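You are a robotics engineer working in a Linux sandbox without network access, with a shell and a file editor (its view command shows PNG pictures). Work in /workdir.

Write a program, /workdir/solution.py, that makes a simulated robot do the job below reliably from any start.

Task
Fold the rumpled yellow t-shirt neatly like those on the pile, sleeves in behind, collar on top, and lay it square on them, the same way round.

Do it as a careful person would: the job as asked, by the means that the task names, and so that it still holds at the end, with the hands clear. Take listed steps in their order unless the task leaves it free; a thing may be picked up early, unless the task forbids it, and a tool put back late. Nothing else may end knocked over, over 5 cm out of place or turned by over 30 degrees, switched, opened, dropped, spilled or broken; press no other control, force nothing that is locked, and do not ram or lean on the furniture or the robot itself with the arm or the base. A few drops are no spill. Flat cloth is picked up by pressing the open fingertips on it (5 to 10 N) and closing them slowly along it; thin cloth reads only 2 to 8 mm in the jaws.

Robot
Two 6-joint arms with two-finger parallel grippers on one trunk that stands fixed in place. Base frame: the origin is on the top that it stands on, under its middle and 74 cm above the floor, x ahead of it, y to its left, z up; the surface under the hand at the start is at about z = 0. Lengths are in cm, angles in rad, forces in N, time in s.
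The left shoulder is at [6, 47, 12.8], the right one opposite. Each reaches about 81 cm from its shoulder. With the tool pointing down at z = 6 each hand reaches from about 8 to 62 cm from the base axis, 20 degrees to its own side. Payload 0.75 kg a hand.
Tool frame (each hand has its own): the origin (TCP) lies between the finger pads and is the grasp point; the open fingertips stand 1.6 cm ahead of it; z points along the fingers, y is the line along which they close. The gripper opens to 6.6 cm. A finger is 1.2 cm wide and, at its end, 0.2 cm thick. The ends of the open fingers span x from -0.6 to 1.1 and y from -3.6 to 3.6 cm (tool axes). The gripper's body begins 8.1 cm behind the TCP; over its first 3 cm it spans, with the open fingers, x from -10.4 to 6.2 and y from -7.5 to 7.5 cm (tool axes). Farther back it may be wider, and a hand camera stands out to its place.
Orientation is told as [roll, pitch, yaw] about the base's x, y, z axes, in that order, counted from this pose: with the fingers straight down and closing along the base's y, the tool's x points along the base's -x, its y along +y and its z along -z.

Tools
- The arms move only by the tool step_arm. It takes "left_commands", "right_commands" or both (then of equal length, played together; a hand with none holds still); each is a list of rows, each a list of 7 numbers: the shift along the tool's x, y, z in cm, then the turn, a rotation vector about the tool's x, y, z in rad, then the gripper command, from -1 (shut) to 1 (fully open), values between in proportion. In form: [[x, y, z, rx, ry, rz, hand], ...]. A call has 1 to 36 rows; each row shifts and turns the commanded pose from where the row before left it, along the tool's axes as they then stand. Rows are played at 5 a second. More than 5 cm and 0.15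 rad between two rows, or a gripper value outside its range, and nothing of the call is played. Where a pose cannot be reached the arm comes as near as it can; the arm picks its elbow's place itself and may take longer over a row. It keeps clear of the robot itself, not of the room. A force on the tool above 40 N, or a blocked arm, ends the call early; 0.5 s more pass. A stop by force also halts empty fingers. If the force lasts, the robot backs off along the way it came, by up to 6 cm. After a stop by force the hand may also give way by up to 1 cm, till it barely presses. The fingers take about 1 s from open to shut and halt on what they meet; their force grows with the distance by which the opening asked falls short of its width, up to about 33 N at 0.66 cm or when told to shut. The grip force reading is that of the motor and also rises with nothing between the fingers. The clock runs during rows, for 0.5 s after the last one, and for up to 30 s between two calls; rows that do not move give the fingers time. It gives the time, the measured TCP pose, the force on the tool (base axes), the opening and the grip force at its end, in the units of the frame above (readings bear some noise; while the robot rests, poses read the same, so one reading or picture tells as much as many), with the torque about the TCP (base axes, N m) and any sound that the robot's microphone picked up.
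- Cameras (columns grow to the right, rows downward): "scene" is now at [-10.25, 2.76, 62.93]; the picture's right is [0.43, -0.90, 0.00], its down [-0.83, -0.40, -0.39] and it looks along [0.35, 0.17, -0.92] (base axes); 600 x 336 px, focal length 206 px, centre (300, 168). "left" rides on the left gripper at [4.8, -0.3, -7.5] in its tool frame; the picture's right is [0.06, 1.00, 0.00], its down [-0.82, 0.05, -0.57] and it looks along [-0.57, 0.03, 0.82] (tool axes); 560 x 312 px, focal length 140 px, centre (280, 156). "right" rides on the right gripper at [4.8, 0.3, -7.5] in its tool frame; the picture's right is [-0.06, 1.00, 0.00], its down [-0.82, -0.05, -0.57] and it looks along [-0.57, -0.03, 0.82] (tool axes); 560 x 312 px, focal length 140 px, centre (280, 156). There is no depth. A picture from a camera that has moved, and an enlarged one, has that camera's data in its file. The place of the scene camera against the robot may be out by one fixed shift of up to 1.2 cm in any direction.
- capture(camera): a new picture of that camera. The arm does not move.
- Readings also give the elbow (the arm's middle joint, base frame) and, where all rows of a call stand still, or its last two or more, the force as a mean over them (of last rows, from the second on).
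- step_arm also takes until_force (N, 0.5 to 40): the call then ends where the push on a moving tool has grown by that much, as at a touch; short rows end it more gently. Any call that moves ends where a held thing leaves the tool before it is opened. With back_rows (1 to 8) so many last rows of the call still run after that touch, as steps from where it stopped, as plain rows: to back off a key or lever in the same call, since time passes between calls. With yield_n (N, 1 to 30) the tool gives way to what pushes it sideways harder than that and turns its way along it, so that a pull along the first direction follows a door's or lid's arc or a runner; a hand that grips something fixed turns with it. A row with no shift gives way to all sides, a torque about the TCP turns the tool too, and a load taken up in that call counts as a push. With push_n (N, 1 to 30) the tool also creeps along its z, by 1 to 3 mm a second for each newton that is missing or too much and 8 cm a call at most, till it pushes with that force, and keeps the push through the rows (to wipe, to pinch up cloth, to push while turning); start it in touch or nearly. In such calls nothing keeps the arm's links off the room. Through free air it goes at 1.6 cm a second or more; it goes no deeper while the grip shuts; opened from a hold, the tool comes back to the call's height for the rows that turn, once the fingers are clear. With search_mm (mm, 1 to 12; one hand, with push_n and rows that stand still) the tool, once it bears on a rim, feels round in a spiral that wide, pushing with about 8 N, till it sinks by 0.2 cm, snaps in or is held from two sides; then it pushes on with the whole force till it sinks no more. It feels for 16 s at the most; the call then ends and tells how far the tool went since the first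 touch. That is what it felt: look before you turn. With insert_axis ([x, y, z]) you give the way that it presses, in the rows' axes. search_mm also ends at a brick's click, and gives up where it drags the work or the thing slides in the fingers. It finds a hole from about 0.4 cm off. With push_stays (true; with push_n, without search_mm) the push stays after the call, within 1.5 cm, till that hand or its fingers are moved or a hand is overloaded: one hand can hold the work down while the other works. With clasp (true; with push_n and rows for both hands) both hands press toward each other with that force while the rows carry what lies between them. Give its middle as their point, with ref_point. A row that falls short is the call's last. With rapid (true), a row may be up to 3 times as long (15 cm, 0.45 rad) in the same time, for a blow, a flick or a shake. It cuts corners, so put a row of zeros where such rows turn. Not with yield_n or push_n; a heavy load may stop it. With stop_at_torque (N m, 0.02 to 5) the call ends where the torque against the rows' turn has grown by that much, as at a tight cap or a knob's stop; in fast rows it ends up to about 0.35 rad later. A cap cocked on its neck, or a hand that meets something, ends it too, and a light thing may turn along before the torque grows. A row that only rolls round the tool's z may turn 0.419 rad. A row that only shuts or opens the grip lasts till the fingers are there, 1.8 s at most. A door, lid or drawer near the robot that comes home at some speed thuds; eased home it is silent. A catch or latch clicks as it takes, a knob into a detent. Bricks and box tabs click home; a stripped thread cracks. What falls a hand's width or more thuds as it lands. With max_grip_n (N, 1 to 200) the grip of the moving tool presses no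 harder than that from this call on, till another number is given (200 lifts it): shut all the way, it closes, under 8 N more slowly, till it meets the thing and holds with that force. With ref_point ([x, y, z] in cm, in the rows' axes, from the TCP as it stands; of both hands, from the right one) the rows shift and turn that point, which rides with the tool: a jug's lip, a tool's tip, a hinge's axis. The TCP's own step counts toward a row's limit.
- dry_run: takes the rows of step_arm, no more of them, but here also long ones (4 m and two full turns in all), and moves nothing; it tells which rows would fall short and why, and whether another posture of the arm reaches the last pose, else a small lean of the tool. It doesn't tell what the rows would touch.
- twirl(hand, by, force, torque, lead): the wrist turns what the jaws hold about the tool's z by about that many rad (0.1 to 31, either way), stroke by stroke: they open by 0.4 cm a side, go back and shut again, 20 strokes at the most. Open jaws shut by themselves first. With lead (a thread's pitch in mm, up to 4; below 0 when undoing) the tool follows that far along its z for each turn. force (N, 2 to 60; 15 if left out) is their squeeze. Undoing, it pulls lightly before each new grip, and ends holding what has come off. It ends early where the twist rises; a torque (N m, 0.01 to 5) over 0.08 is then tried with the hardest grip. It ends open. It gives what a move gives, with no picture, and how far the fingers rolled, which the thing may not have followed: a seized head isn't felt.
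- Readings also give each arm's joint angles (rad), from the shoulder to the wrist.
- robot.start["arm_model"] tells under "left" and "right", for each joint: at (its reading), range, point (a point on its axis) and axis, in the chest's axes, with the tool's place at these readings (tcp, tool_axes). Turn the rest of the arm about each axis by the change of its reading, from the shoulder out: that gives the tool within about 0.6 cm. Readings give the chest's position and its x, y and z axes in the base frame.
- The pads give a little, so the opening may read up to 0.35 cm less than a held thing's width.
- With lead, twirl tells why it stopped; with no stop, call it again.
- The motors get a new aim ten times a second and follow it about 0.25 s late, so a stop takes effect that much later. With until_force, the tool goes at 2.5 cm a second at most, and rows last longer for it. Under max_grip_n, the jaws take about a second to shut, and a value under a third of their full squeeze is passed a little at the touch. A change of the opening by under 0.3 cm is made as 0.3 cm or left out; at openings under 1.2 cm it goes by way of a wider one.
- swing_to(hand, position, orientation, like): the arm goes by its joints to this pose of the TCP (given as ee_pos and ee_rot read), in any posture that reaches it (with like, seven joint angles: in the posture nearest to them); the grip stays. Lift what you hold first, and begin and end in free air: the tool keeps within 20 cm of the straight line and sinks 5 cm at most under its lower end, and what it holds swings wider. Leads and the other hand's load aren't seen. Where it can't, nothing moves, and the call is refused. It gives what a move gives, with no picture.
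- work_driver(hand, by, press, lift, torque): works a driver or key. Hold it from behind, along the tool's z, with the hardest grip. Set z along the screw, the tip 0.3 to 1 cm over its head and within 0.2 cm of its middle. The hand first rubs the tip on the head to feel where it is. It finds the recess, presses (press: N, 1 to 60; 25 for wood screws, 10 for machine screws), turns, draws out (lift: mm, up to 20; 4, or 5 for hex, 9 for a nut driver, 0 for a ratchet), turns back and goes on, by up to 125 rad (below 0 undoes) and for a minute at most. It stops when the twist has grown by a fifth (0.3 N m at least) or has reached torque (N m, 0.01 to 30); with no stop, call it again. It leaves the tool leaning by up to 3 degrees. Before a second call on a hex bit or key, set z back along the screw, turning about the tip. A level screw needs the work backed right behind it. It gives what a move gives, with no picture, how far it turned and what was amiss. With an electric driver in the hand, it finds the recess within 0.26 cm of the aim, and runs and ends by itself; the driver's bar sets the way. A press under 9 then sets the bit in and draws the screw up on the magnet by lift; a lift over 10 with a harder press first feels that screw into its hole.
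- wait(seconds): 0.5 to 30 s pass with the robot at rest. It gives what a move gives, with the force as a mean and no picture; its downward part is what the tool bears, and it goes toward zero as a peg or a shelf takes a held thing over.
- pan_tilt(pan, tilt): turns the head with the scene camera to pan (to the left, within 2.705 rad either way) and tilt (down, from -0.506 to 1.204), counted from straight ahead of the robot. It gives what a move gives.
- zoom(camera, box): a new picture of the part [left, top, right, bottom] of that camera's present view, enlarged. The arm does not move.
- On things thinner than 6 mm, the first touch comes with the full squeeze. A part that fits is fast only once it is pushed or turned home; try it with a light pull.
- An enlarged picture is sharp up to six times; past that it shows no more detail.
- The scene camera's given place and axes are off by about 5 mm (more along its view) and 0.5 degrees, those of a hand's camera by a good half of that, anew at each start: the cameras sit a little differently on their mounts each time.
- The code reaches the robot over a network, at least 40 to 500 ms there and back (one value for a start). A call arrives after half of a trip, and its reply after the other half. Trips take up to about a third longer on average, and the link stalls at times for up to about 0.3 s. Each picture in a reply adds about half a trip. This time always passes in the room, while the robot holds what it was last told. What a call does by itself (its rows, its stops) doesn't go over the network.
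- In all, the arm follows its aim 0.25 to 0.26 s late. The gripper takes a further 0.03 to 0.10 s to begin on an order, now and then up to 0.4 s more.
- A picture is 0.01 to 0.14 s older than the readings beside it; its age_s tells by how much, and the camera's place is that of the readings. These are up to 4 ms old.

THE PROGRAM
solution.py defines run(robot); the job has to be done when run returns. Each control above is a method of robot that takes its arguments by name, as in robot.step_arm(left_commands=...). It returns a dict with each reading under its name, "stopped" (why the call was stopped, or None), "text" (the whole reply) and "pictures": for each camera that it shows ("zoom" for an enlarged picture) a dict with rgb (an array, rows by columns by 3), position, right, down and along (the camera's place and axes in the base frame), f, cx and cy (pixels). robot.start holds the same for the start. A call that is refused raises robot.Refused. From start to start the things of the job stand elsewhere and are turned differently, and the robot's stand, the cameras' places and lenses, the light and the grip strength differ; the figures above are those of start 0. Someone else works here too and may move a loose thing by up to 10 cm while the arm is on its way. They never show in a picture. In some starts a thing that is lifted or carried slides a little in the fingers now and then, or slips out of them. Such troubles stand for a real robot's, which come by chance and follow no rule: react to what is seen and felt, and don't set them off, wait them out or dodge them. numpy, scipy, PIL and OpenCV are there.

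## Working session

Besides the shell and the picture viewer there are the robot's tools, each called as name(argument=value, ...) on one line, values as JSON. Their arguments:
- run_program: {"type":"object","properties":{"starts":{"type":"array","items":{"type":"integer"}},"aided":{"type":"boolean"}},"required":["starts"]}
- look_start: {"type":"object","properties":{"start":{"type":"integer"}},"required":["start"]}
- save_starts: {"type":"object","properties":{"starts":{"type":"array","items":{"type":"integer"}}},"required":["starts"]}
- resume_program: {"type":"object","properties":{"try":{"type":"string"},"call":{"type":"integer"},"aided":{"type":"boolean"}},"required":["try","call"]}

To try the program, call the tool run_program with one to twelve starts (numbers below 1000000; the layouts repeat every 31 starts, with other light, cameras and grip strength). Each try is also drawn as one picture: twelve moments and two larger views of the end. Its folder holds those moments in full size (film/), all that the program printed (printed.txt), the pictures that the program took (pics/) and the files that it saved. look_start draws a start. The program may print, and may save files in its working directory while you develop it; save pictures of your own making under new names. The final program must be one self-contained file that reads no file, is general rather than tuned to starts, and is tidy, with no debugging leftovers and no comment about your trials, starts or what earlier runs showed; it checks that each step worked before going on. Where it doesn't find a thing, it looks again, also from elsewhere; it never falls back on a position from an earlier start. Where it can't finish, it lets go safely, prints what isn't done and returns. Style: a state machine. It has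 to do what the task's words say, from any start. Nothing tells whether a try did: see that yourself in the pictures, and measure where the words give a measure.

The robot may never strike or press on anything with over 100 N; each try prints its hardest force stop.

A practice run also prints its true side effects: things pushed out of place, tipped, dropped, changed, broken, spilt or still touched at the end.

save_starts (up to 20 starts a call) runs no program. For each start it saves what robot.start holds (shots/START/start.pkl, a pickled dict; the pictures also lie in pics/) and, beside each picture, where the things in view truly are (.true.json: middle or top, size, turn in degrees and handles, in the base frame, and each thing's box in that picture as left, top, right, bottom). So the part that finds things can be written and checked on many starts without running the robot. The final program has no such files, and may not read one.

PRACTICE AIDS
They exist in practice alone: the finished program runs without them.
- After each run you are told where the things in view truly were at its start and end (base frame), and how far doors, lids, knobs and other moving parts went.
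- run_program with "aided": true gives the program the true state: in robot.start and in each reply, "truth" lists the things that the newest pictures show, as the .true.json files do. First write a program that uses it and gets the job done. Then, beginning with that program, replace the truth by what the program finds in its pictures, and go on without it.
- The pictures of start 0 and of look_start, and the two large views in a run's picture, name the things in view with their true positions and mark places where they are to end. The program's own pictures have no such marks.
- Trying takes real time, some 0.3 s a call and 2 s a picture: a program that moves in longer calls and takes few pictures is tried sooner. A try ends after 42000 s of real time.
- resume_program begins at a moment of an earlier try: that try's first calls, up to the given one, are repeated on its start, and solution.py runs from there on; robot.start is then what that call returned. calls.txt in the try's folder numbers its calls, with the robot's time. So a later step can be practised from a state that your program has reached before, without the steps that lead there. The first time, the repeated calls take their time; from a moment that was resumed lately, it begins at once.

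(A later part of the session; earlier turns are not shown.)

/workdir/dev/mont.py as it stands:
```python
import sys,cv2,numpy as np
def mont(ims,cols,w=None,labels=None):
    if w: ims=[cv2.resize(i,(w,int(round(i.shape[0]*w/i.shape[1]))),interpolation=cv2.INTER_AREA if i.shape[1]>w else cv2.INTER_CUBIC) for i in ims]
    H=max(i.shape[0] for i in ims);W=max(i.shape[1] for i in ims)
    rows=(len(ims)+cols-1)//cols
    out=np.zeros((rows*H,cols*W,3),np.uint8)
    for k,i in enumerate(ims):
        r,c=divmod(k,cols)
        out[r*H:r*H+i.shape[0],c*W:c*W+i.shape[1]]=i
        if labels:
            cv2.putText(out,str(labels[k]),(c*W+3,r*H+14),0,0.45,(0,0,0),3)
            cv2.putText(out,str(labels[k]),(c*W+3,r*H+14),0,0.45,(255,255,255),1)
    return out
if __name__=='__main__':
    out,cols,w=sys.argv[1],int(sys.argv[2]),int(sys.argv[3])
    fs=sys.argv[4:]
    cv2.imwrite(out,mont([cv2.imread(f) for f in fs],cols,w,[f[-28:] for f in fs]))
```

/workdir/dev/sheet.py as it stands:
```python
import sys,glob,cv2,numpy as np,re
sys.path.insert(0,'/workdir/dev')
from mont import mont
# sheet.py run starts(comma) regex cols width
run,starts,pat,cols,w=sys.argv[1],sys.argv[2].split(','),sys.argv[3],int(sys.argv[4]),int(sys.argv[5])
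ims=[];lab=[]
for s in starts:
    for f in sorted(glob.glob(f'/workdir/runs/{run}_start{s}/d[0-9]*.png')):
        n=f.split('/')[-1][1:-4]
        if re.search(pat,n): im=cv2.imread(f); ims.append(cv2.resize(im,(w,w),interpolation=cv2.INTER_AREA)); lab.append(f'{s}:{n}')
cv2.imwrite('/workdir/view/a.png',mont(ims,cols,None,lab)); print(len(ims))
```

run_program(starts=[56,40,36,12,45,55,58,39,60,52,33,34], aided=true)

```text
start 56: the program ran to its end; ended at 229 s after 143 calls; force stops 0; side effects: none; picture: runs/026_start56/film.png
truly, at the start (base frame, cm): yellow t-shirt middle [7.6, 15.0, 2.6], its own corners (two of the hem, then the upper outer ends) [[9.4, 14.5, 0.1], [5.4, 19.9, 0.1], [2.9, 23.2, 0.5], [14.9, 8.4, 0.1]], the middle of its top edge [6.3, 26.4, 0.1], 24% lying open; folded yellow t-shirt middle [24.6, -21.5, 5.2], turned -68.0 degrees; folded yellow t-shirt middle [25.0, -21.2, 3.1], turned -67.0 degrees; folded yellow t-shirt middle [24.7, -21.8, 1.0], turned -69.0 degrees; lunch box lid middle [47.7, 56.9, 6.7], turned to -0.0 degrees (shut 0.0, open 105.0); water bottle middle [48.0, -85.0, 10.7], turned -78.0 degrees; lunch box middle [48.0, 57.0, 2.2], turned -78.0 degrees
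truly, at the end (base frame, cm): yellow t-shirt middle [24.4, -23.2, 7.5], its own corners (two of the hem, then the upper outer ends) [[28.7, -13.0, 6.4], [34.8, -23.6, 7.3], [28.4, -18.7, 7.0], [31.0, -23.1, 7.7]], the middle of its top edge [34.4, -18.8, 6.4], 29% lying open; folded yellow t-shirt middle [24.6, -23.0, 5.2], turned -69.0 degrees; folded yellow t-shirt middle [24.9, -22.0, 3.1], turned -66.0 degrees; lunch box lid middle [47.7, 56.9, 6.7], turned to -0.0 degrees (shut 0.0, open 105.0); folded yellow t-shirt middle [24.7, -22.4, 1.0], turned -68.0 degrees; lunch box middle [48.0, 57.0, 2.2], turned -78.0 degrees
truly, parts that move: lunch box lid turns from 0 (shut) to 105 (open) degrees: -0 at the start, -0 to -0 on the way, -0 at the end

start 40: the program ran to its end; ended at 281 s after 152 calls; force stops 0; side effects: none; picture: runs/026_start40/film.png
truly, at the start (base frame, cm): yellow t-shirt middle [12.2, 20.8, 2.6], its own corners (two of the hem, then the upper outer ends) [[13.9, 20.0, 0.1], [11.0, 26.0, 0.1], [9.2, 29.8, 0.5], [18.1, 12.9, 0.1]], the middle of its top edge [13.2, 32.3, 0.1], 24% lying open; folded yellow t-shirt middle [26.7, -23.2, 5.2], turned -73.0 degrees; folded yellow t-shirt middle [27.1, -22.5, 3.1], turned -72.0 degrees; lunch box lid middle [52.7, 61.9, 6.7], turned to -0.0 degrees (shut 0.0, open 105.0); folded yellow t-shirt middle [26.8, -23.0, 1.0], turned -75.0 degrees; lunch box middle [53.0, 62.0, 2.2], turned -78.0 degrees; water bottle middle [53.0, -80.0, 10.7], turned -78.0 degrees
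truly, at the end (base frame, cm): yellow t-shirt middle [26.5, -23.3, 7.9], its own corners (two of the hem, then the upper outer ends) [[31.5, -13.7, 7.5], [35.6, -26.6, 7.1], [31.9, -19.7, 8.7], [31.3, -23.2, 8.6]], the middle of its top edge [35.2, -19.1, 6.4], 28% lying open; folded yellow t-shirt middle [26.7, -23.2, 5.2], turned -73.0 degrees; folded yellow t-shirt middle [27.1, -22.5, 3.1], turned -72.0 degrees; folded yellow t-shirt middle [26.8, -23.0, 1.0], turned -75.0 degrees; lunch box lid middle [52.7, 61.9, 6.7], turned to -0.0 degrees (shut 0.0, open 105.0); lunch box middle [53.0, 62.0, 2.2], turned -78.0 degrees
truly, parts that move: lunch box lid turns from 0 (shut) to 105 (open) degrees: -0 at the start, -0 to -0 on the way, -0 at the end

start 36: the program ran to its end; ended at 178 s after 106 calls; force stops 0; side effects: none; picture: runs/026_start36/film.png
truly, at the start (base frame, cm): yellow t-shirt middle [13.0, 19.6, 2.6], its own corners (two of the hem, then the upper outer ends) [[14.5, 18.4, 0.1], [13.2, 25.0, 0.1], [12.4, 29.1, 0.5], [16.8, 10.5, 0.1]], the middle of its top edge [16.9, 30.5, 0.1], 24% lying open; water bottle middle [53.0, -75.0, 10.7], turned -78.0 degrees; folded yellow t-shirt middle [22.7, -22.1, 5.2], turned -58.0 degrees; lunch box lid middle [52.7, 66.9, 6.7], turned to -0.0 degrees (shut 0.0, open 105.0); folded yellow t-shirt middle [22.8, -21.8, 3.1], turned -56.0 degrees; folded yellow t-shirt middle [22.7, -22.6, 1.0], turned -59.0 degrees; lunch box middle [53.0, 67.0, 2.2], turned -78.0 degrees
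truly, at the end (base frame, cm): yellow t-shirt middle [31.0, 19.0, 0.9], its own corners (two of the hem, then the upper outer ends) [[8.5, 11.3, 0.2], [17.3, 2.0, 0.5], [42.0, 25.1, 0.8], [41.5, 19.4, 0.2]], the middle of its top edge [44.9, 31.6, 0.2], 52% lying open; folded yellow t-shirt middle [22.7, -22.1, 5.2], turned -58.0 degrees; lunch box lid middle [52.7, 66.9, 6.7], turned to -0.0 degrees (shut 0.0, open 105.0); folded yellow t-shirt middle [22.8, -21.8, 3.1], turned -56.0 degrees; folded yellow t-shirt middle [22.7, -22.6, 1.0], turned -59.0 degrees; lunch box middle [53.0, 67.0, 2.2], turned -78.0 degrees; water bottle middle [53.0, -75.0, 10.7], turned -78.0 degrees
truly, parts that move: lunch box lid turns from 0 (shut) to 105 (open) degrees: -0 at the start, -0 to -0 on the way, -0 at the end

start 12: the program ran to its end; ended at 261 s after 142 calls; force stops 0; side effects: none; picture: runs/026_start12/film.png
truly, at the start (base frame, cm): yellow t-shirt middle [17.2, 20.6, 2.6], its own corners (two of the hem, then the upper outer ends) [[18.6, 19.3, 0.1], [17.7, 26.0, 0.1], [17.1, 30.1, 0.5], [20.4, 11.3, 0.1]], the middle of its top edge [21.7, 31.2, 0.1], 24% lying open; folded yellow t-shirt middle [30.0, -26.0, 5.2], turned -102.0 degrees; folded yellow t-shirt middle [30.6, -26.3, 3.1], turned -101.0 degrees; folded yellow t-shirt middle [29.9, -26.6, 1.0], turned -104.0 degrees; lunch box lid middle [52.7, 61.9, 6.7], turned to -0.0 degrees (shut 0.0, open 105.0); water bottle middle [53.0, -80.0, 10.7], turned -78.0 degrees; lunch box middle [53.0, 62.0, 2.2], turned -78.0 degrees
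truly, at the end (base frame, cm): yellow t-shirt middle [29.9, -24.9, 7.6], its own corners (two of the hem, then the upper outer ends) [[40.3, -18.9, 6.4], [36.8, -37.3, 5.6], [35.8, -22.4, 7.0], [37.0, -22.2, 8.2]], the middle of its top edge [39.8, -26.3, 7.6], 28% lying open; folded yellow t-shirt middle [29.9, -25.8, 5.2], turned -103.0 degrees; folded yellow t-shirt middle [30.5, -26.1, 3.1], turned -101.0 degrees; lunch box lid middle [52.7, 61.9, 6.7], turned to -0.0 degrees (shut 0.0, open 105.0); folded yellow t-shirt middle [29.8, -26.5, 1.0], turned -104.0 degrees; lunch box middle [53.0, 62.0, 2.2], turned -78.0 degrees; water bottle middle [53.0, -80.0, 10.7], turned -78.0 degrees
truly, parts that move: lunch box lid turns from 0 (shut) to 105 (open) degrees: -0 at the start, -0 to -0 on the way, -0 at the end

start 45: the program ran to its end; ended at 267 s after 143 calls; force stops 0; side effects: none; picture: runs/026_start45/film.png
truly, at the start (base frame, cm): yellow t-shirt middle [18.6, 8.4, 2.6], its own corners (two of the hem, then the upper outer ends) [[20.3, 7.8, 0.1], [16.8, 13.5, 0.1], [14.5, 17.0, 0.5], [25.3, 1.2, 0.1]], the middle of its top edge [18.2, 19.9, 0.1], 24% lying open; folded yellow t-shirt middle [29.6, -24.9, 5.2], turned -82.0 degrees; folded yellow t-shirt middle [30.3, -23.8, 3.1], turned -81.0 degrees; folded yellow t-shirt middle [29.8, -24.5, 1.0], turned -83.0 degrees; lunch box lid middle [52.7, 51.9, 6.7], turned to -0.0 degrees (shut 0.0, open 105.0)
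truly, at the end (base frame, cm): yellow t-shirt middle [29.9, -24.1, 7.8], its own corners (two of the hem, then the upper outer ends) [[39.2, -16.1, 7.3], [37.5, -31.0, 6.7], [35.8, -20.2, 8.2], [34.8, -24.1, 9.3]], the middle of its top edge [39.3, -21.7, 6.9], 27% lying open; lunch box lid middle [52.7, 51.9, 6.7], turned to -0.0 degrees (shut 0.0, open 105.0); folded yellow t-shirt middle [29.6, -24.9, 5.2], turned -82.0 degrees; folded yellow t-shirt middle [30.3, -23.8, 3.1], turned -81.0 degrees; lunch box middle [53.0, 52.0, 2.2], turned -78.0 degrees; folded yellow t-shirt middle [29.8, -24.5, 1.0], turned -83.0 degrees
truly, parts that move: lunch box lid turns from 0 (shut) to 105 (open) degrees: -0 at the start, -0 to -0 on the way, -0 at the end

start 55: the program ran to its end; ended at 178 s after 97 calls; force stops 0; side effects: none; picture: runs/026_start55/film.png
truly, at the start (base frame, cm): yellow t-shirt middle [18.5, 20.9, 2.6], its own corners (two of the hem, then the upper outer ends) [[20.4, 20.4, 0.1], [16.3, 25.7, 0.1], [13.7, 29.1, 0.5], [26.0, 14.4, 0.1]], the middle of its top edge [17.1, 32.3, 0.1], 24% lying open; water bottle middle [53.0, -80.0, 10.7], turned -78.0 degrees; folded yellow t-shirt middle [13.9, -23.2, 5.2], turned -92.0 degrees; folded yellow t-shirt middle [14.5, -22.9, 3.1], turned -91.0 degrees; folded yellow t-shirt middle [13.9, -23.7, 1.0], turned -94.0 degrees
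truly, at the end (base frame, cm): yellow t-shirt middle [34.5, 16.4, 0.8], its own corners (two of the hem, then the upper outer ends) [[11.7, 11.0, 0.2], [20.5, -1.8, 0.2], [44.9, 20.8, 0.1], [29.7, 35.4, 1.1]], the middle of its top edge [51.5, 25.1, 0.2], 76% lying open; lunch box lid middle [52.7, 61.9, 6.7], turned to -0.0 degrees (shut 0.0, open 105.0); lunch box middle [53.0, 62.0, 2.2], turned -78.0 degrees; folded yellow t-shirt middle [13.9, -23.2, 5.2], turned -92.0 degrees; folded yellow t-shirt middle [14.5, -22.9, 3.1], turned -91.0 degrees; folded yellow t-shirt middle [13.9, -23.7, 1.0], turned -94.0 degrees; water bottle middle [53.0, -80.0, 10.7], turned -78.0 degrees
truly, parts that move: lunch box lid turns from 0 (shut) to 105 (open) degrees: -0 at the start, -0 to -0 on the way, -0 at the end

start 58: the program ran to its end; ended at 153 s after 77 calls; force stops 0; side effects: none; picture: runs/026_start58/film.png
truly, at the start (base frame, cm): yellow t-shirt middle [16.4, 12.3, 2.6], its own corners (two of the hem, then the upper outer ends) [[18.3, 11.9, 0.1], [14.1, 17.1, 0.1], [11.5, 20.4, 0.5], [24.0, 5.9, 0.1]], the middle of its top edge [14.8, 23.7, 0.1], 24% lying open; lunch box lid middle [52.7, 51.9, 6.7], turned to -0.0 degrees (shut 0.0, open 105.0); lunch box middle [53.0, 52.0, 2.2], turned -78.0 degrees; folded yellow t-shirt middle [17.5, -22.7, 5.2], turned -97.0 degrees; folded yellow t-shirt middle [18.1, -22.8, 3.1], turned -96.0 degrees; folded yellow t-shirt middle [17.4, -23.5, 1.0], turned -99.0 degrees
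truly, at the end (base frame, cm): yellow t-shirt middle [34.1, 15.9, 0.7], its own corners (two of the hem, then the upper outer ends) [[12.1, 12.1, 0.4], [20.0, -2.4, 0.2], [41.7, 22.3, 0.1], [30.3, 35.3, 1.2]], the middle of its top edge [51.3, 22.9, 0.2], 76% lying open; lunch box lid middle [52.7, 51.9, 6.7], turned to -0.0 degrees (shut 0.0, open 105.0); lunch box middle [53.0, 52.0, 2.2], turned -78.0 degrees; folded yellow t-shirt middle [17.5, -22.7, 5.2], turned -97.0 degrees; folded yellow t-shirt middle [18.1, -22.8, 3.1], turned -96.0 degrees; folded yellow t-shirt middle [17.4, -23.5, 1.0], turned -99.0 degrees
truly, parts that move: lunch box lid turns from 0 (shut) to 105 (open) degrees: -0 at the start, -0 to -0 on the way, -0 at the end

start 39: the program ran to its end; ended at 159 s after 96 calls; force stops 0; side effects: none; picture: runs/026_start39/film.png
truly, at the start (base frame, cm): yellow t-shirt middle [10.9, 16.4, 2.6], its own corners (two of the hem, then the upper outer ends) [[12.5, 15.4, 0.1], [10.3, 21.7, 0.1], [8.8, 25.6, 0.5], [16.0, 7.9, 0.1]], the middle of its top edge [13.0, 27.7, 0.1], 24% lying open; folded yellow t-shirt middle [23.0, -24.3, 5.2], turned -114.0 degrees; folded yellow t-shirt middle [23.5, -23.9, 3.1], turned -113.0 degrees; folded yellow t-shirt middle [22.7, -24.0, 1.0], turned -115.0 degrees; lunch box lid middle [47.7, 56.9, 6.7], turned to -0.0 degrees (shut 0.0, open 105.0); water bottle middle [48.0, -85.0, 10.7], turned -78.0 degrees; lunch box middle [48.0, 57.0, 2.2], turned -78.0 degrees
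truly, at the end (base frame, cm): yellow t-shirt middle [26.5, 17.0, 0.8], its own corners (two of the hem, then the upper outer ends) [[27.3, 42.3, 0.5], [19.1, 12.7, 0.1], [13.1, -3.2, 0.8], [47.3, 22.7, 0.2]], the middle of its top edge [32.4, 1.6, 0.2], 59% lying open; lunch box lid middle [47.7, 56.9, 6.7], turned to -0.0 degrees (shut 0.0, open 105.0); lunch box middle [48.0, 57.0, 2.2], turned -78.0 degrees; folded yellow t-shirt middle [23.0, -24.3, 5.2], turned -114.0 degrees; folded yellow t-shirt middle [23.5, -23.9, 3.1], turned -113.0 degrees; folded yellow t-shirt middle [22.7, -24.0, 1.0], turned -115.0 degrees; water bottle middle [48.0, -85.0, 10.7], turned -78.0 degrees
truly, parts that move: lunch box lid turns from 0 (shut) to 105 (open) degrees: -0 at the start, -0 to -0 on the way, -0 at the end

start 60: the program ran to its end; ended at 289 s after 142 calls; force stops 0; side effects: none; picture: runs/026_start60/film.png
truly, at the start (base frame, cm): yellow t-shirt middle [10.1, 14.0, 2.6], its own corners (two of the hem, then the upper outer ends) [[11.8, 13.0, 0.1], [9.4, 19.3, 0.1], [7.9, 23.2, 0.5], [15.4, 5.6, 0.1]], the middle of its top edge [12.0, 25.3, 0.1], 24% lying open; water bottle middle [48.0, -85.0, 10.7], turned -78.0 degrees; lunch box lid middle [47.7, 56.9, 6.7], turned to -0.0 degrees (shut 0.0, open 105.0); folded yellow t-shirt middle [6.2, -21.8, 5.2], turned -89.0 degrees
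truly, at the end (base frame, cm): yellow t-shirt middle [5.1, -21.4, 8.0], its own corners (two of the hem, then the upper outer ends) [[2.7, -16.3, 6.4], [15.6, -28.2, 7.2], [9.2, -16.8, 8.1], [10.1, -23.0, 8.8]], the middle of its top edge [15.3, -21.4, 6.4], 26% lying open; folded yellow t-shirt middle [6.2, -21.8, 5.2], turned -89.0 degrees; lunch box lid middle [47.7, 56.9, 6.7], turned to -0.0 degrees (shut 0.0, open 105.0); folded yellow t-shirt middle [7.0, -21.2, 3.1], turned -88.0 degrees; folded yellow t-shirt middle [6.2, -22.0, 1.0], turned -91.0 degrees; lunch box middle [48.0, 57.0, 2.2], turned -78.0 degrees
truly, parts that move: lunch box lid turns from 0 (shut) to 105 (open) degrees: -0 at the start, -0 to -0 on the way, -0 at the end

start 52: the program ran to its end; ended at 186 s after 108 calls; force stops 0; side effects: none; picture: runs/026_start52/film.png
truly, at the start (base frame, cm): yellow t-shirt middle [2.4, 16.9, 2.6], its own corners (two of the hem, then the upper outer ends) [[4.3, 16.5, 0.1], [0.1, 21.7, 0.1], [-2.5, 25.0, 0.5], [10.0, 10.5, 0.1]], the middle of its top edge [0.8, 28.3, 0.1], 24% lying open; water bottle middle [43.0, -75.0, 10.7], turned -78.0 degrees; folded yellow t-shirt middle [10.8, -20.8, 5.2], turned -74.0 degrees; folded yellow t-shirt middle [11.2, -20.1, 3.1], turned -73.0 degrees; folded yellow t-shirt middle [10.9, -20.6, 1.0], turned -75.0 degrees
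truly, at the end (base frame, cm): yellow t-shirt middle [21.2, 8.5, 1.4], its own corners (two of the hem, then the upper outer ends) [[17.0, 13.8, 0.2], [25.5, 3.5, 0.1], [23.6, 14.4, 1.4], [25.8, 7.1, 1.4]], the middle of its top edge [28.5, 16.9, 0.2], 31% lying open; lunch box lid middle [42.7, 66.9, 6.7], turned to -0.0 degrees (shut 0.0, open 105.0); lid middle [43.0, -75.0, 21.0], turned -78.0 degrees; lunch box middle [43.0, 67.0, 2.2], turned -78.0 degrees; water bottle middle [43.0, -75.0, 10.7], turned -78.0 degrees; folded yellow t-shirt middle [10.8, -20.8, 5.2], turned -74.0 degrees; folded yellow t-shirt middle [11.2, -20.1, 3.1], turned -73.0 degrees; folded yellow t-shirt middle [10.9, -20.6, 1.0], turned -75.0 degrees
truly, parts that move: lunch box lid turns from 0 (shut) to 105 (open) degrees: -0 at the start, -0 to -0 on the way, -0 at the end

start 33: the program ran to its end; ended at 171 s after 93 calls; force stops 0; side effects: none; picture: runs/026_start33/film.png
truly, at the start (base frame, cm): yellow t-shirt middle [17.7, 20.9, 2.6], its own corners (two of the hem, then the upper outer ends) [[19.3, 19.9, 0.1], [17.1, 26.2, 0.1], [15.6, 30.1, 0.5], [22.8, 12.4, 0.1]], the middle of its top edge [19.8, 32.2, 0.1], 24% lying open; water bottle middle [53.0, -80.0, 10.7], turned -78.0 degrees; folded yellow t-shirt middle [22.8, -16.9, 5.2], turned -86.0 degrees; lunch box lid middle [52.7, 61.9, 6.7], turned to -0.0 degrees (shut 0.0, open 105.0); folded yellow t-shirt middle [23.6, -16.0, 3.1], turned -85.0 degrees; folded yellow t-shirt middle [23.1, -16.8, 1.0], turned -88.0 degrees; lunch box middle [53.0, 62.0, 2.2], turned -78.0 degrees
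truly, at the end (base frame, cm): yellow t-shirt middle [37.7, 13.6, 0.6], its own corners (two of the hem, then the upper outer ends) [[15.6, 26.7, 0.6], [16.5, 0.3, 0.2], [44.7, -9.0, 0.1], [43.9, 32.6, 0.2]], the middle of its top edge [56.0, 12.9, 0.2], 86% lying open; lunch box lid middle [52.7, 61.9, 6.7], turned to -0.0 degrees (shut 0.0, open 105.0); lunch box middle [53.0, 62.0, 2.2], turned -78.0 degrees; lid middle [53.0, -80.0, 21.0], turned -78.0 degrees; folded yellow t-shirt middle [22.8, -16.9, 5.2], turned -86.0 degrees; folded yellow t-shirt middle [23.6, -16.0, 3.1], turned -85.0 degrees; folded yellow t-shirt middle [23.1, -16.8, 1.0], turned -88.0 degrees; water bottle middle [53.0, -80.0, 10.7], turned -78.0 degrees
truly, parts that move: lunch box lid turns from 0 (shut) to 105 (open) degrees: -0 at the start, -0 to -0 on the way, -0 at the end

start 34: the program ran to its end; ended at 158 s after 91 calls; force stops 0; side effects: none; picture: runs/026_start34/film.png
truly, at the start (base frame, cm): yellow t-shirt middle [20.1, -18.6, 2.6], its own corners (two of the hem, then the upper outer ends) [[18.2, -18.2, 0.1], [22.4, -23.4, 0.1], [25.1, -26.7, 0.5], [12.5, -12.3, 0.1]], the middle of its top edge [21.7, -30.0, 0.1], 24% lying open; folded yellow t-shirt middle [13.4, 23.1, 5.2], turned 90.0 degrees; folded yellow t-shirt middle [12.6, 22.6, 3.1], turned 91.0 degrees; folded yellow t-shirt middle [13.4, 23.4, 1.0], turned 88.0 degrees; blue paint bottle middle [32.0, 83.5, 2.4], turned 30.0 degrees
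truly, at the end (base frame, cm): yellow t-shirt middle [26.5, -16.6, 0.1], its own corners (two of the hem, then the upper outer ends) [[32.3, 10.4, 0.3], [41.3, -13.4, -12.2], [29.6, -38.8, 0.5], [7.1, -9.0, 0.7]], the middle of its top edge [14.5, -30.4, 0.2], 76% lying open; folded yellow t-shirt middle [13.4, 23.1, 5.2], turned 90.0 degrees; folded yellow t-shirt middle [12.6, 22.6, 3.1], turned 91.0 degrees; folded yellow t-shirt middle [13.4, 23.4, 1.0], turned 88.0 degrees; blue paint bottle middle [32.0, 83.5, 2.4], turned 30.0 degrees
```

```bash
cd /workdir && cat > dev/brief.py <<'EOF'
import sys,re
run=sys.argv[1]
for s in sys.argv[2].split(','):
    print('==',s)
    for l in open(f'/workdir/runs/{run}_start{s}/log.txt'):
        l=l.rstrip()
        m=re.match(r'\[(\d+)\] (\d+)s/\d+ look area (\d+) print (\d+)(.*)',l)
        if m:
            t=m[5]; t=re.sub(r' hems \[([\d.]*).*?\]',r' h\1',t); t=re.sub(r'folded |side|hem|print | +(?=[-\d])(?<=\[ )',' ',t); t=re.sub(r' +',' ',t).replace('collar','c').replace('r 0.','r.').replace('s -0.','s-.').replace('s 0.','s.')
            if int(m[3])>600 or 'len' in t: print(f' [{m[1]}] {m[2]}s A{m[3]} P{m[4]}{t}',end='')
        elif re.match(r'\[\d+\] \S+ [A-Z_]+$',l): print(' >',l.split()[-1]) if l.split()[-1] not in('CALIBRATE','CHECK_PILE') else 0
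        elif re.search('TEXT|SETBACK|no plan|Error|CRASH|SLOW|^[a-z_]+: |FINISHED|packet',l): print('   ',l.strip()[:200])
EOF
python dev/brief.py 026 56,40,36,12,45,55,58,39,60,52,33,34
```

```text
== 56
 > SHAKE_OUT
 [35] 52s A967 P14 c 0.14 h13.7 > LAY_BY_SHOULDERS
 [50] 79s A1385 P60 c 0.22 h0.6 | () len 42.6 top 1.1 (r.13 s-.03) -1(17.0..15.5 r.11 b 0.2) 1(16.2..15.6 r.04 b 0.1) [ -0.2 -14.2] wr 5 > FOLD_FIRST_SIDE
 [64] 105s A1168 P62 | (1,) len 43.3 top 1.1 (r.12 s-.00) -1(16.3..15.2 r.07 b 0.2) 1(9.9..9.1 r.09 b 0.2) [ -0.2 -14. ] wr 0 > FOLD_SECOND_SIDE
 [77] 126s A794 P64 | (1, -1) len 42.4 top 1.0 (r.09 s-.01) -1(9.7..8.8 r.15 b 0.5) 1(9.6..8.8 r.10 b 0.2) [ 0.1 -13.2] wr 0 > FOLD_IN_HALF
    packet State.SHIFT_PACKET stay 74.1 {'left': (2.4, array([-8. ,  3.2])), 'right': (36.1, array([14. , 11.2]))}
 [91] 149s A436 P65 | (1, -1) len 21.8 top 1.2 (r.24 s.06) -1(10.3..8.9 r.50 b 1.0) 1(10.3..8.9 r.14 b 0.2) [ 0.5 -13. ] wr 0 > SHIFT_PACKET
    SLOW 100 step_arm 6.9 s sim 397 s real
    packet State.LAY_ON_PILE stay 0.0 {'left': (1.8, array([-3.,  0.])), 'right': (2.6, array([7. , 5.6]))}
 [107] 178s A425 P62 | (1, -1) len 21.6 top 1.4 (r.33 s.07) -1(10.1..7.9 r.17 b 0.4) 1(10.6..8.4 r.14 b 0.2) [ 0.5 -12.6] wr 0 > LAY_ON_PILE
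 > DONE
    TEXT 143 right hand out of reach, approached as far as the arm can: row 2 (row 2: the arm can't take that pose from this posture; short by 0.9 cm and 0.122 rad)
    FINISHED [143] 229s/5139 setbacks 0
== 40
 > SHAKE_OUT
 [36] 64s A997 P18 c 0.12 h11.2 > LAY_BY_SHOULDERS
 [52] 96s A1325 P60 c 0.25 h1.0 | () len 42.3 top 1.2 (r.21 s.02) -1(17.0..15.6 r.05 b 0.1) 1(14.3..16.1 r.07 b 0.1) [ 0.6 -13.1] wr 10 > FOLD_FIRST_SIDE
 [72] 136s A1151 P65 | (1,) len 42.7 top 1.6 (r.13 s.07) -1(16.7..15.1 r.08 b 0.1) 1(9.4..9.8 r.17 b 0.4) [ 0.8 -12.9] wr 0 > FOLD_SECOND_SIDE
 [85] 161s A824 P61 | (1, -1) len 41.8 top 2.1 (r.10 s.10) -1(10.3..10.8 r.31 b 0.9) 1(8.5..9.0 r.13 b 0.2) [ 0.2 -11.5] wr 0 > FOLD_IN_HALF
    packet State.SHIFT_PACKET stay 9.7 {'left': (1.8, array([-3. , -0.6])), 'right': (26.8, array([7. , 5.6]))}
 [99] 188s A433 P65 | (1, -1) len 21.4 top 1.1 (r.05 s.05) -1(10.3..8.5 r.20 b 0.4) 1(10.7..8.8 r.14 b 0.1) [ 1.3 -12.2] wr 0 > SHIFT_PACKET
    packet State.LAY_ON_PILE stay 0.8 {'left': (1.8, array([-3.,  0.])), 'right': (9.1, array([9. , 7.2]))}
 [116] 218s A431 P65 | (1, -1) len 21.1 top 1.2 (r.05 s.03) -1(10.3..8.2 r.17 b 0.2) 1(10.7..8.7 r.11 b 0.1) [ 1.2 -12.2] wr 0 > LAY_ON_PILE
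 > DONE
    TEXT 152 right hand out of reach, approached as far as the arm can: row 10 (row 10: the arm can't take that pose from this posture; short by 0.5 cm and 0.035 rad)
    FINISHED [152] 281s/5757 setbacks 0
== 36
 > SHAKE_OUT
 [35] 53s A942 P13 c 0.11 h10.3 > LAY_BY_SHOULDERS
 [50] 79s A1336 P57 c 0.28 h0.5 | () len 42.1 top 1.5 (r.14 s.03) -1(16.3..15.7 r.13 b 0.2) 1(14.7..16.0 r.06 b 0.1) [ 0.9 -13.6] wr 5 > FOLD_FIRST_SIDE
 [65] 107s A1112 P54 | (1,) len 42.2 top 2.4 (r.49 s.12) -1(16.3..15.1 r.07 b 0.1) 1(7.4..10.5 r.26 b 0.5) [ 0.9 -12.1] wr 0 > FOLD_SECOND_SIDE
 [78] 129s A740 P49 | (1, -1) len 42.2 top 1.5 (r.37 s.16) -1(9.4..11.5 r.59 b 1.7) 1(5.8..7.9 r.30 b 0.7) [ -0.6 -11.6] wr 0 > FOLD_FIRST_SIDE
 [93] 157s A1058 P62 | (-1,) len 42.5 top 1.5 (r.18 s.15) -1(8.6..9.5 r.25 b 0.6) 1(11.5..16.0 r.09 b 0.1) [ 0. -12.4] wr 0 > FOLD_SECOND_SIDE
 [106] 178s A781 P60 | (-1, 1) len 42.8 top 1.4 (r.27 s.08) -1(8.0..8.8 r.14 b 0.2) 1(9.4..10.1 r.55 b 1.8) [ 1. -12.2] wr 0 > GIVE_UP
    FINISHED [106] 178s/3547 setbacks 0
== 12
 > SHAKE_OUT
 [34] 58s A924 P8 c 0.14 h11.9 > LAY_BY_SHOULDERS
 [49] 88s A1363 P58 c 0.11 h0.1 | () len 42.3 top 1.5 (r.09 s-.04) -1(15.0..15.9 r.07 b 0.2) 1(16.1..15.7 r.10 b 0.1) [ 0.8 -15.3] wr 6 > FOLD_FIRST_SIDE
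 [63] 116s A1114 P61 | (1,) len 42.8 top 1.3 (r.08 s-.01) -1(15.8..15.2 r.06 b 0.1) 1(8.6..10.3 r.07 b 0.1) [ 1.1 -14.8] wr 0 > FOLD_SECOND_SIDE
 [76] 140s A810 P60 | (1, -1) len 42.6 top 1.5 (r.15 s-.08) -1(11.2..11.0 r.18 b 0.5) 1(7.9..7.7 r.07 b 0.1) [ 0.1 -14.6] wr 0 > FOLD_IN_HALF
    packet State.SHIFT_PACKET stay 5.0 {'left': (1.8, array([-3. ,  1.2])), 'right': (7.1, array([4. , 3.2]))}
 [90] 167s A415 P61 | (1, -1) len 20.7 top 1.2 (r.18 s-.03) -1(11.8..9.6 r.23 b 0.6) 1(9.4..6.8 r.25 b 0.4) [ 0.8 -13.4] wr 0 > SHIFT_PACKET
    packet State.LAY_ON_PILE stay 0.0 {'left': (1.8, array([-3.,  0.])), 'right': (1.9, array([3. , 2.4]))}
 [106] 193s A418 P63 | (1, -1) len 20.6 top 1.3 (r.23 s-.03) -1(11.7..10.0 r.33 b 0.8) 1(9.4..7.7 r.33 b 0.6) [ 0.6 -13.1] wr 0 > LAY_ON_PILE
 > DONE
    FINISHED [142] 261s/5493 setbacks 0
== 45
 > SHAKE_OUT
 [35] 62s A873 P3 c 0.10 h16.0 > LAY_BY_SHOULDERS
 [50] 92s A1345 P60 c 0.27 h0.3 | () len 41.8 top 1.5 (r.14 s.00) -1(15.9..15.6 r.13 b 0.2) 1(14.4..15.9 r.06 b 0.1) [ 1.1 -13.7] wr 1 > FOLD_FIRST_SIDE
 [64] 121s A1134 P65 | (1,) len 42.1 top 2.4 (r.21 s.01) -1(17.7..14.8 r.07 b 0.1) 1(8.8..10.1 r.15 b 0.2) [ 0.5 -13.1] wr 0 > FOLD_SECOND_SIDE
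 [77] 145s A772 P61 | (1, -1) len 41.5 top 2.4 (r.13 s.01) -1(10.6..10.6 r.26 b 0.5) 1(7.5..7.5 r.23 b 0.5) [ -0.4 -12.5] wr 0 > FOLD_IN_HALF
    packet State.SHIFT_PACKET stay 8.0 {'left': (1.8, array([-3. ,  0.6])), 'right': (21.8, array([7. , 5.6]))}
 [90] 170s A413 P67 | (1, -1) len 21.1 top 1.8 (r.19 s-.04) -1(11.2..10.0 r.18 b 0.5) 1(8.5..7.3 r.41 b 0.7) [ -0.6 -12.6] wr 0 > SHIFT_PACKET
    packet State.LAY_ON_PILE stay 0.0 {'left': (1.8, array([-3.,  0.])), 'right': (4.5, array([3. , 1.8]))}
 [107] 198s A414 P66 | (1, -1) len 21.0 top 1.7 (r.24 s-.05) -1(11.3..10.7 r.20 b 0.4) 1(8.4..8.0 r.46 b 0.8) [ -0.9 -12.6] wr 0 > LAY_ON_PILE
 > DONE
    FINISHED [143] 267s/5541 setbacks 0
== 55
 > SHAKE_OUT
 [36] 60s A929 P6 c 0.20 h15.1 > LAY_BY_SHOULDERS
 [50] 89s A1377 P60 c 0.26 h0.3 | () len 42.1 top 1.2 (r.12 s-.04) -1(16.3..15.2 r.36 b 0.7) 1(16.5..15.1 r.09 b 0.2) [ -0.3 -14.2] wr 1 > FOLD_FIRST_SIDE
 [65] 119s A1194 P62 | (1,) len 41.6 top 2.8 (r.76 s.03) -1(8.6..16.9 r.48 b 0.8) 1(10.5..15.7 r.18 b 0.4) [ 2.3 -12.6] wr 3 > FOLD_FIRST_SIDE
 [81] 148s A1207 P66 | (1,) len 42.0 top 1.8 (r.67 s.03) -1(10.1..16.4 r.27 b 0.5) 1(10.8..15.9 r.15 b 0.3) [ 2.7 -13.2] wr 6 > FOLD_FIRST_SIDE
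 [97] 177s A1173 P67 | (1,) len 42.5 top 1.6 (r.65 s.01) -1(8.8..16.5 r.32 b 0.7) 1(10.2..14.4 r.15 b 0.2) [ 2.7 -13.5] wr 5 > GIVE_UP
    FINISHED [97] 177s/3466 setbacks 0
== 58
 > SHAKE_OUT
 [35] 62s A968 P23 c 0.33 h13.5 > LAY_BY_SHOULDERS
 [49] 92s A1344 P59 c 0.42 h1.1 > LAY_BY_HEM
 [63] 122s A1328 P60 c 0.19 h0.4 | () len 41.0 top 1.3 (r.37 s.07) -1(16.6..15.6 r.07 b 0.1) 1(14.9..16.0 r.11 b 0.1) [ -0.1 -13.8] wr 0 > FOLD_FIRST_SIDE
 [77] 152s A1159 P59 | (1,) len 41.1 top 2.7 (r.67 s-.01) -1(9.6..16.7 r.19 b 0.7) 1(10.0..15.9 r.19 b 0.4) [ 2.6 -12.9] wr 18 > GIVE_UP
    FINISHED [77] 152s/2644 setbacks 0
== 39
 > SHAKE_OUT
 [36] 54s A908 P18 c 0.38 h8.7 > LAY_BY_SHOULDERS
 [50] 80s A1206 P56 c 0.37 h13.6 > SHAKE_OUT
 > SHAKE_OUT
 [96] 159s A905 P17 c 0.14 h11.6 > GIVE_UP
    FINISHED [96] 159s/3867 setbacks 0
== 60
 > SHAKE_OUT
 [35] 70s A989 P37 c 0.08 h11.3 > LAY_BY_SHOULDERS
 [49] 101s A1376 P60 c 0.31 h1.4 | () len 42.3 top 1.4 (r.24 s-.05) -1(15.7..15.4 r.09 b 0.1) 1(13.1..16.0 r.08 b 0.1) [ 0.2 -13.8] wr 0 > FOLD_FIRST_SIDE
 [63] 133s A1110 P66 | (1,) len 41.8 top 2.0 (r.12 s-.01) -1(16.7..15.0 r.13 b 0.2) 1(8.2..9.5 r.10 b 0.2) [ 0.5 -12.3] wr 0 > FOLD_SECOND_SIDE
 [76] 160s A776 P61 | (1, -1) len 41.6 top 1.7 (r.20 s-.04) -1(10.6..10.7 r.33 b 0.8) 1(7.7..7.8 r.13 b 0.2) [ -0.1 -12.5] wr 0 > FOLD_IN_HALF
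    packet State.SHIFT_PACKET stay 3.3 {'left': (2.2, array([-3. ,  2.4])), 'right': (2.2, array([5., 4.]))}
 [90] 191s A396 P62 | (1, -1) len 19.5 top 1.5 (r.05 s.05) -1(11.4..9.4 r.36 b 0.8) 1(9.3..7.2 r.33 b 0.3) [ 0.4 -11.6] wr 0 > SHIFT_PACKET
    packet State.LAY_ON_PILE stay 0.3 {'left': (1.8, array([-3. ,  1.8])), 'right': (2.1, array([3., 0.]))}
 [106] 219s A405 P60 | (1, -1) len 19.9 top 1.2 (r.08 s.03) -1(11.8..10.8 r.42 b 0.9) 1(9.1..8.1 r.22 b 0.1) [ 0.6 -12.1] wr 0 > LAY_ON_PILE
 > DONE
    TEXT 142 right hand out of reach, approached as far as the arm can: row 10 (row 10: joint 5 at its end (1 is at the shoulder); short by 0.5 cm and 0.14 rad)
    FINISHED [142] 288s/5741 setbacks 0
== 52
 > SHAKE_OUT
 [35] 54s A1030 P55 c 0.14 h16.1 | () len 45.7 top 1.5 (r 11.34 s 1.21) -1(15.3..15.3 r.00 b -0.0 unseen) 1(16.3..8.2 r.08 b 0.1) [ -2.2 -14.1] wr 12 > LAY_BY_SHOULDERS
 [50] 82s A1270 P59 c 0.41 h0.6 > LAY_BY_HEM
 [65] 110s A1323 P61 c 0.13 h1.4 | () len 41.7 top 1.5 (r.06 s.05) -1(16.5..15.1 r.10 b 0.1) 1(17.3..14.9 r.38 b 0.5) [ -0.4 -14.1] wr 3 > FOLD_FIRST_SIDE
 [80] 139s A1130 P62 | (-1,) len 42.3 top 1.3 (r.14 s.01) -1(8.6..10.4 r.16 b 0.3) 1(15.8..15.2 r.08 b 0.2) [ -0.1 -13.8] wr 0 > FOLD_SECOND_SIDE
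 [94] 162s A792 P60 | (-1, 1) len 41.7 top 1.1 (r.37 s.11) -1(8.6..8.9 r.10 b 0.2) 1(10.0..10.3 r.18 b 0.5) [ 0.6 -12.8] wr 0 > FOLD_IN_HALF
    packet None stay 1.0 {'left': (1.8, array([-3.,  0.])), 'right': (1.9, array([3. , 2.4]))}
 [108] 186s A428 P63 c 0.23 h | (-1, 1) len 20.7 top 1.6 (r 3.97 s-.16) -1(9.6..14.4 r.11 b 0.3) 1(10.7..10.5 r.69 b 1.3) [ -0.7 -12.4] wr 0 > GIVE_UP
    FINISHED [108] 186s/3625 setbacks 0
== 33
 > SHAKE_OUT
 [35] 60s A975 P18 c 0.11 h9.3 > LAY_BY_SHOULDERS
    TEXT 41 stopped in row 7 (right hand): the held thing left the tool; the commanded pose is now the measured one
    SETBACK [41] 76s/1688 l [19.1 28.4 39.3] w0.32 q[ 1.1 -0.4  1.4 -0.2  1.9  0.2] | r [22.5  5.2 37.8] w0.00 q[ 1.5  0.1  1.2 -0.6  1.   0.8]
    lay_by_shoulders: a move was stopped: stopped in row 7 (right hand): the held thing left the tool; the commanded pose is now the measured one
 > RECOVER
 > SHAKE_OUT
 [78] 139s A787 P33 c 0.11 h11.8 > LAY_BY_SHOULDERS
 [93] 170s A1346 P60 c 0.35 h0.5 > GIVE_UP
    FINISHED [93] 170s/3790 setbacks 1
== 34
 > SHAKE_OUT
 [36] 57s A1081 P0 c 0.41 h2.1 > LAY_BY_HEM
 [51] 84s A959 P34 c 0.29 h15.0 > SHAKE_OUT
 [75] 127s A911 P0 c 0.06 h6.3 > LAY_BY_SHOULDERS
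 [91] 158s A1146 P0 c 0.13 h18.2 > GIVE_UP
    FINISHED [91] 158s/3700 setbacks 0
```

```bash
cd /workdir && python dev/sheet.py 026 56,40,12,45,60 'look_fold_in|look_lay_on|end|side$' 6 250; for s in 56 40 12 45 60; do echo == $s; sed -n '/LAY_ON_PILE$/,$p' runs/026_start$s/log.txt | grep -E "press|laid|truth  neck|find_pile|END" | cut -c1-230; done
```

```text
27
== 56
     press l r=38 tilt=32 z5.2 F4>z3.8 F4>z1.2 F12>z1.2 F12>z0.9 F4>z0.5 F3 e[0.  0.6] W0.90 13s
     press r r=50 tilt=32 z4.7 F2>z3.3 F4>z1.0 F3>z0.9 F16>z0.9 F13>z0.7 F5>z0.3 F6 e[ 0.2 -0.3] W0.94 14s
   find_pile err 0.23 shift 0.0
     laid [136] 218s/5055 l err[ 0.4  0.3 -0.6] w0.84 | r err[ 0.1 -0.2  0.2] w0.84
       truth  neck (-0.3 10.9 6.4) own (-7.8 7.8 6.4) (4.3 9.5 7.3) (-2.6 5.4 7.0) (2.4 6.2 7.7) top 9.9 open 0.29 corners (9.8 10.1 7.1) (-11.0 8.9 7.0) (-8.5 -10.3 7.9) (9.1 -9.1 7.2)
   END pile [24.38, -23.13, 0.38] State.DONE
== 40
     press l r=41 tilt=35 z4.7 F4>z3.1 F4>z1.2 F4>z1.1 F17>z1.1 F12>z0.9 F5>z0.6 F2 e[-0.5  0.7] W0.84 17s
     press r r=47 tilt=32 z4.9 F2>z3.5 F3>z1.0 F4>z0.6 F13>z0.6 F13>z0.3 F5>z0.0 F6 e[-0.2 -0.2] W0.62 18s
   find_pile err 0.24 shift 0.1
     laid [146] 268s/5655 l err[ 0.5  0.3 -0.1] w0.81 | r err[ 0.4 -0.1  0.2] w0.59
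       truth  neck (-1.5 9.7 6.4) own (-7.8 7.8 7.5) (5.8 7.9 7.1) (-1.9 6.4 8.7) (1.2 4.8 8.6) top 10.7 open 0.28 corners (10.7 9.6 7.6) (-10.5 9.2 9.0) (-7.9 -10.3 7.4) (9.9 -9.3 7.9)
   END pile [26.39, -23.42, 0.3] State.DONE
== 12
     press l r=42 tilt=35 z4.8 F3>z3.3 F2>z1.3 F14>z1.3 F10>z1.1 F4>z0.8 F1 e[-0.5  0.3] W0.81 20s
     press r r=47 tilt=32 z4.9 F3>z3.4 F3>z1.0 F3>z0.7 F13>z0.7 F10>z0.4 F7>z-0.0 F6 e[ 0.2 -0.3] W0.81 19s
   find_pile err 0.27 shift 0.1
     laid [134] 246s/5355 l err[ 1.1  0.6 -0.3] w0.70 | r err[0.  0.1 0.2] w0.74
       truth  neck (-1.3 10.1 7.6) own (-8.7 9.1 6.4) (10.0 9.3 5.6) (-4.4 5.4 7.0) (-4.8 6.5 8.2) top 10.4 open 0.28 corners (-9.8 9.4 7.3) (-7.6 -10.1 6.9) (8.7 -9.6 7.6) (11.0 9.1 5.8)
   END pile [29.67, -25.64, -0.2] State.DONE
== 45
     press l r=43 tilt=35 z5.3 F4>z3.8 F3>z1.1 F3>z0.9 F18>z0.9 F12>z0.7 F4>z0.5 F4 e[-0.6  0.2] W0.81 21s
     press r r=47 tilt=35 z5.8 F2>z4.1 F4>z1.0 F7>z1.0 F12>z0.6 F7>z0.3 F9 e[ 0.1 -0.2] W0.78 19s
   find_pile err 0.27 shift 0.0
     laid [135] 252s/5403 l err[ 0.9  0.3 -1. ] w0.70 | r err[ 0.3 -0.   0.3] w0.67
       truth  neck (-1.3 10.5 6.9) own (-6.9 11.2 7.3) (7.6 7.3 6.7) (-3.3 7.3 8.2) (0.4 5.7 9.3) top 10.0 open 0.27 corners (9.9 8.6 6.5) (-11.0 9.9 8.7) (-8.5 -8.0 7.2) (7.6 -9.6 7.0)
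   END pile [29.11, -24.58, 0.15] State.DONE
== 60
     press l r=54 tilt=32 z5.1 F3>z3.7 F3>z1.0 F3>z0.9 F18>z0.9 F14>z0.7 F6>z0.6 F9 e[-0.5 -0. ] W0.90 18s
     press r r=42 tilt=32 z5.1 F2>z3.6 F2>z1.1 F3>z0.8 F14>z0.8 F13>z0.6 F4>z0.3 F6 e[ 0.2 -0.4] W0.71 16s
   find_pile err 0.19 shift 0.1
     laid [134] 270s/5595 l err[0.3 0.4 1. ] w0.76 | r err[ 0.1  0.1 -0.1] w0.63
       truth  neck (-0.5 9.3 6.4) own (-5.7 -3.3 6.4) (6.3 9.5 7.2) (-5.2 3.2 8.1) (1.1 4.1 8.8) top 11.4 open 0.26 corners (9.2 7.5 6.9) (-11.1 6.8 5.8) (-9.0 -10.7 7.6) (9.5 -7.9 8.7)
   END pile [6.02, -21.99, 0.01] State.DONE
```

```bash
cd /workdir && python dev/sheet.py 026 56,40,12,45,60 'look_fold_in|look_lay_on|end|[0-9]_side' 4 300; python - <<'EOF'
import cv2
im=cv2.imread('/workdir/view/a.png'); print(im.shape)
EOF
```

```text
17
(1500, 1200, 3)
```

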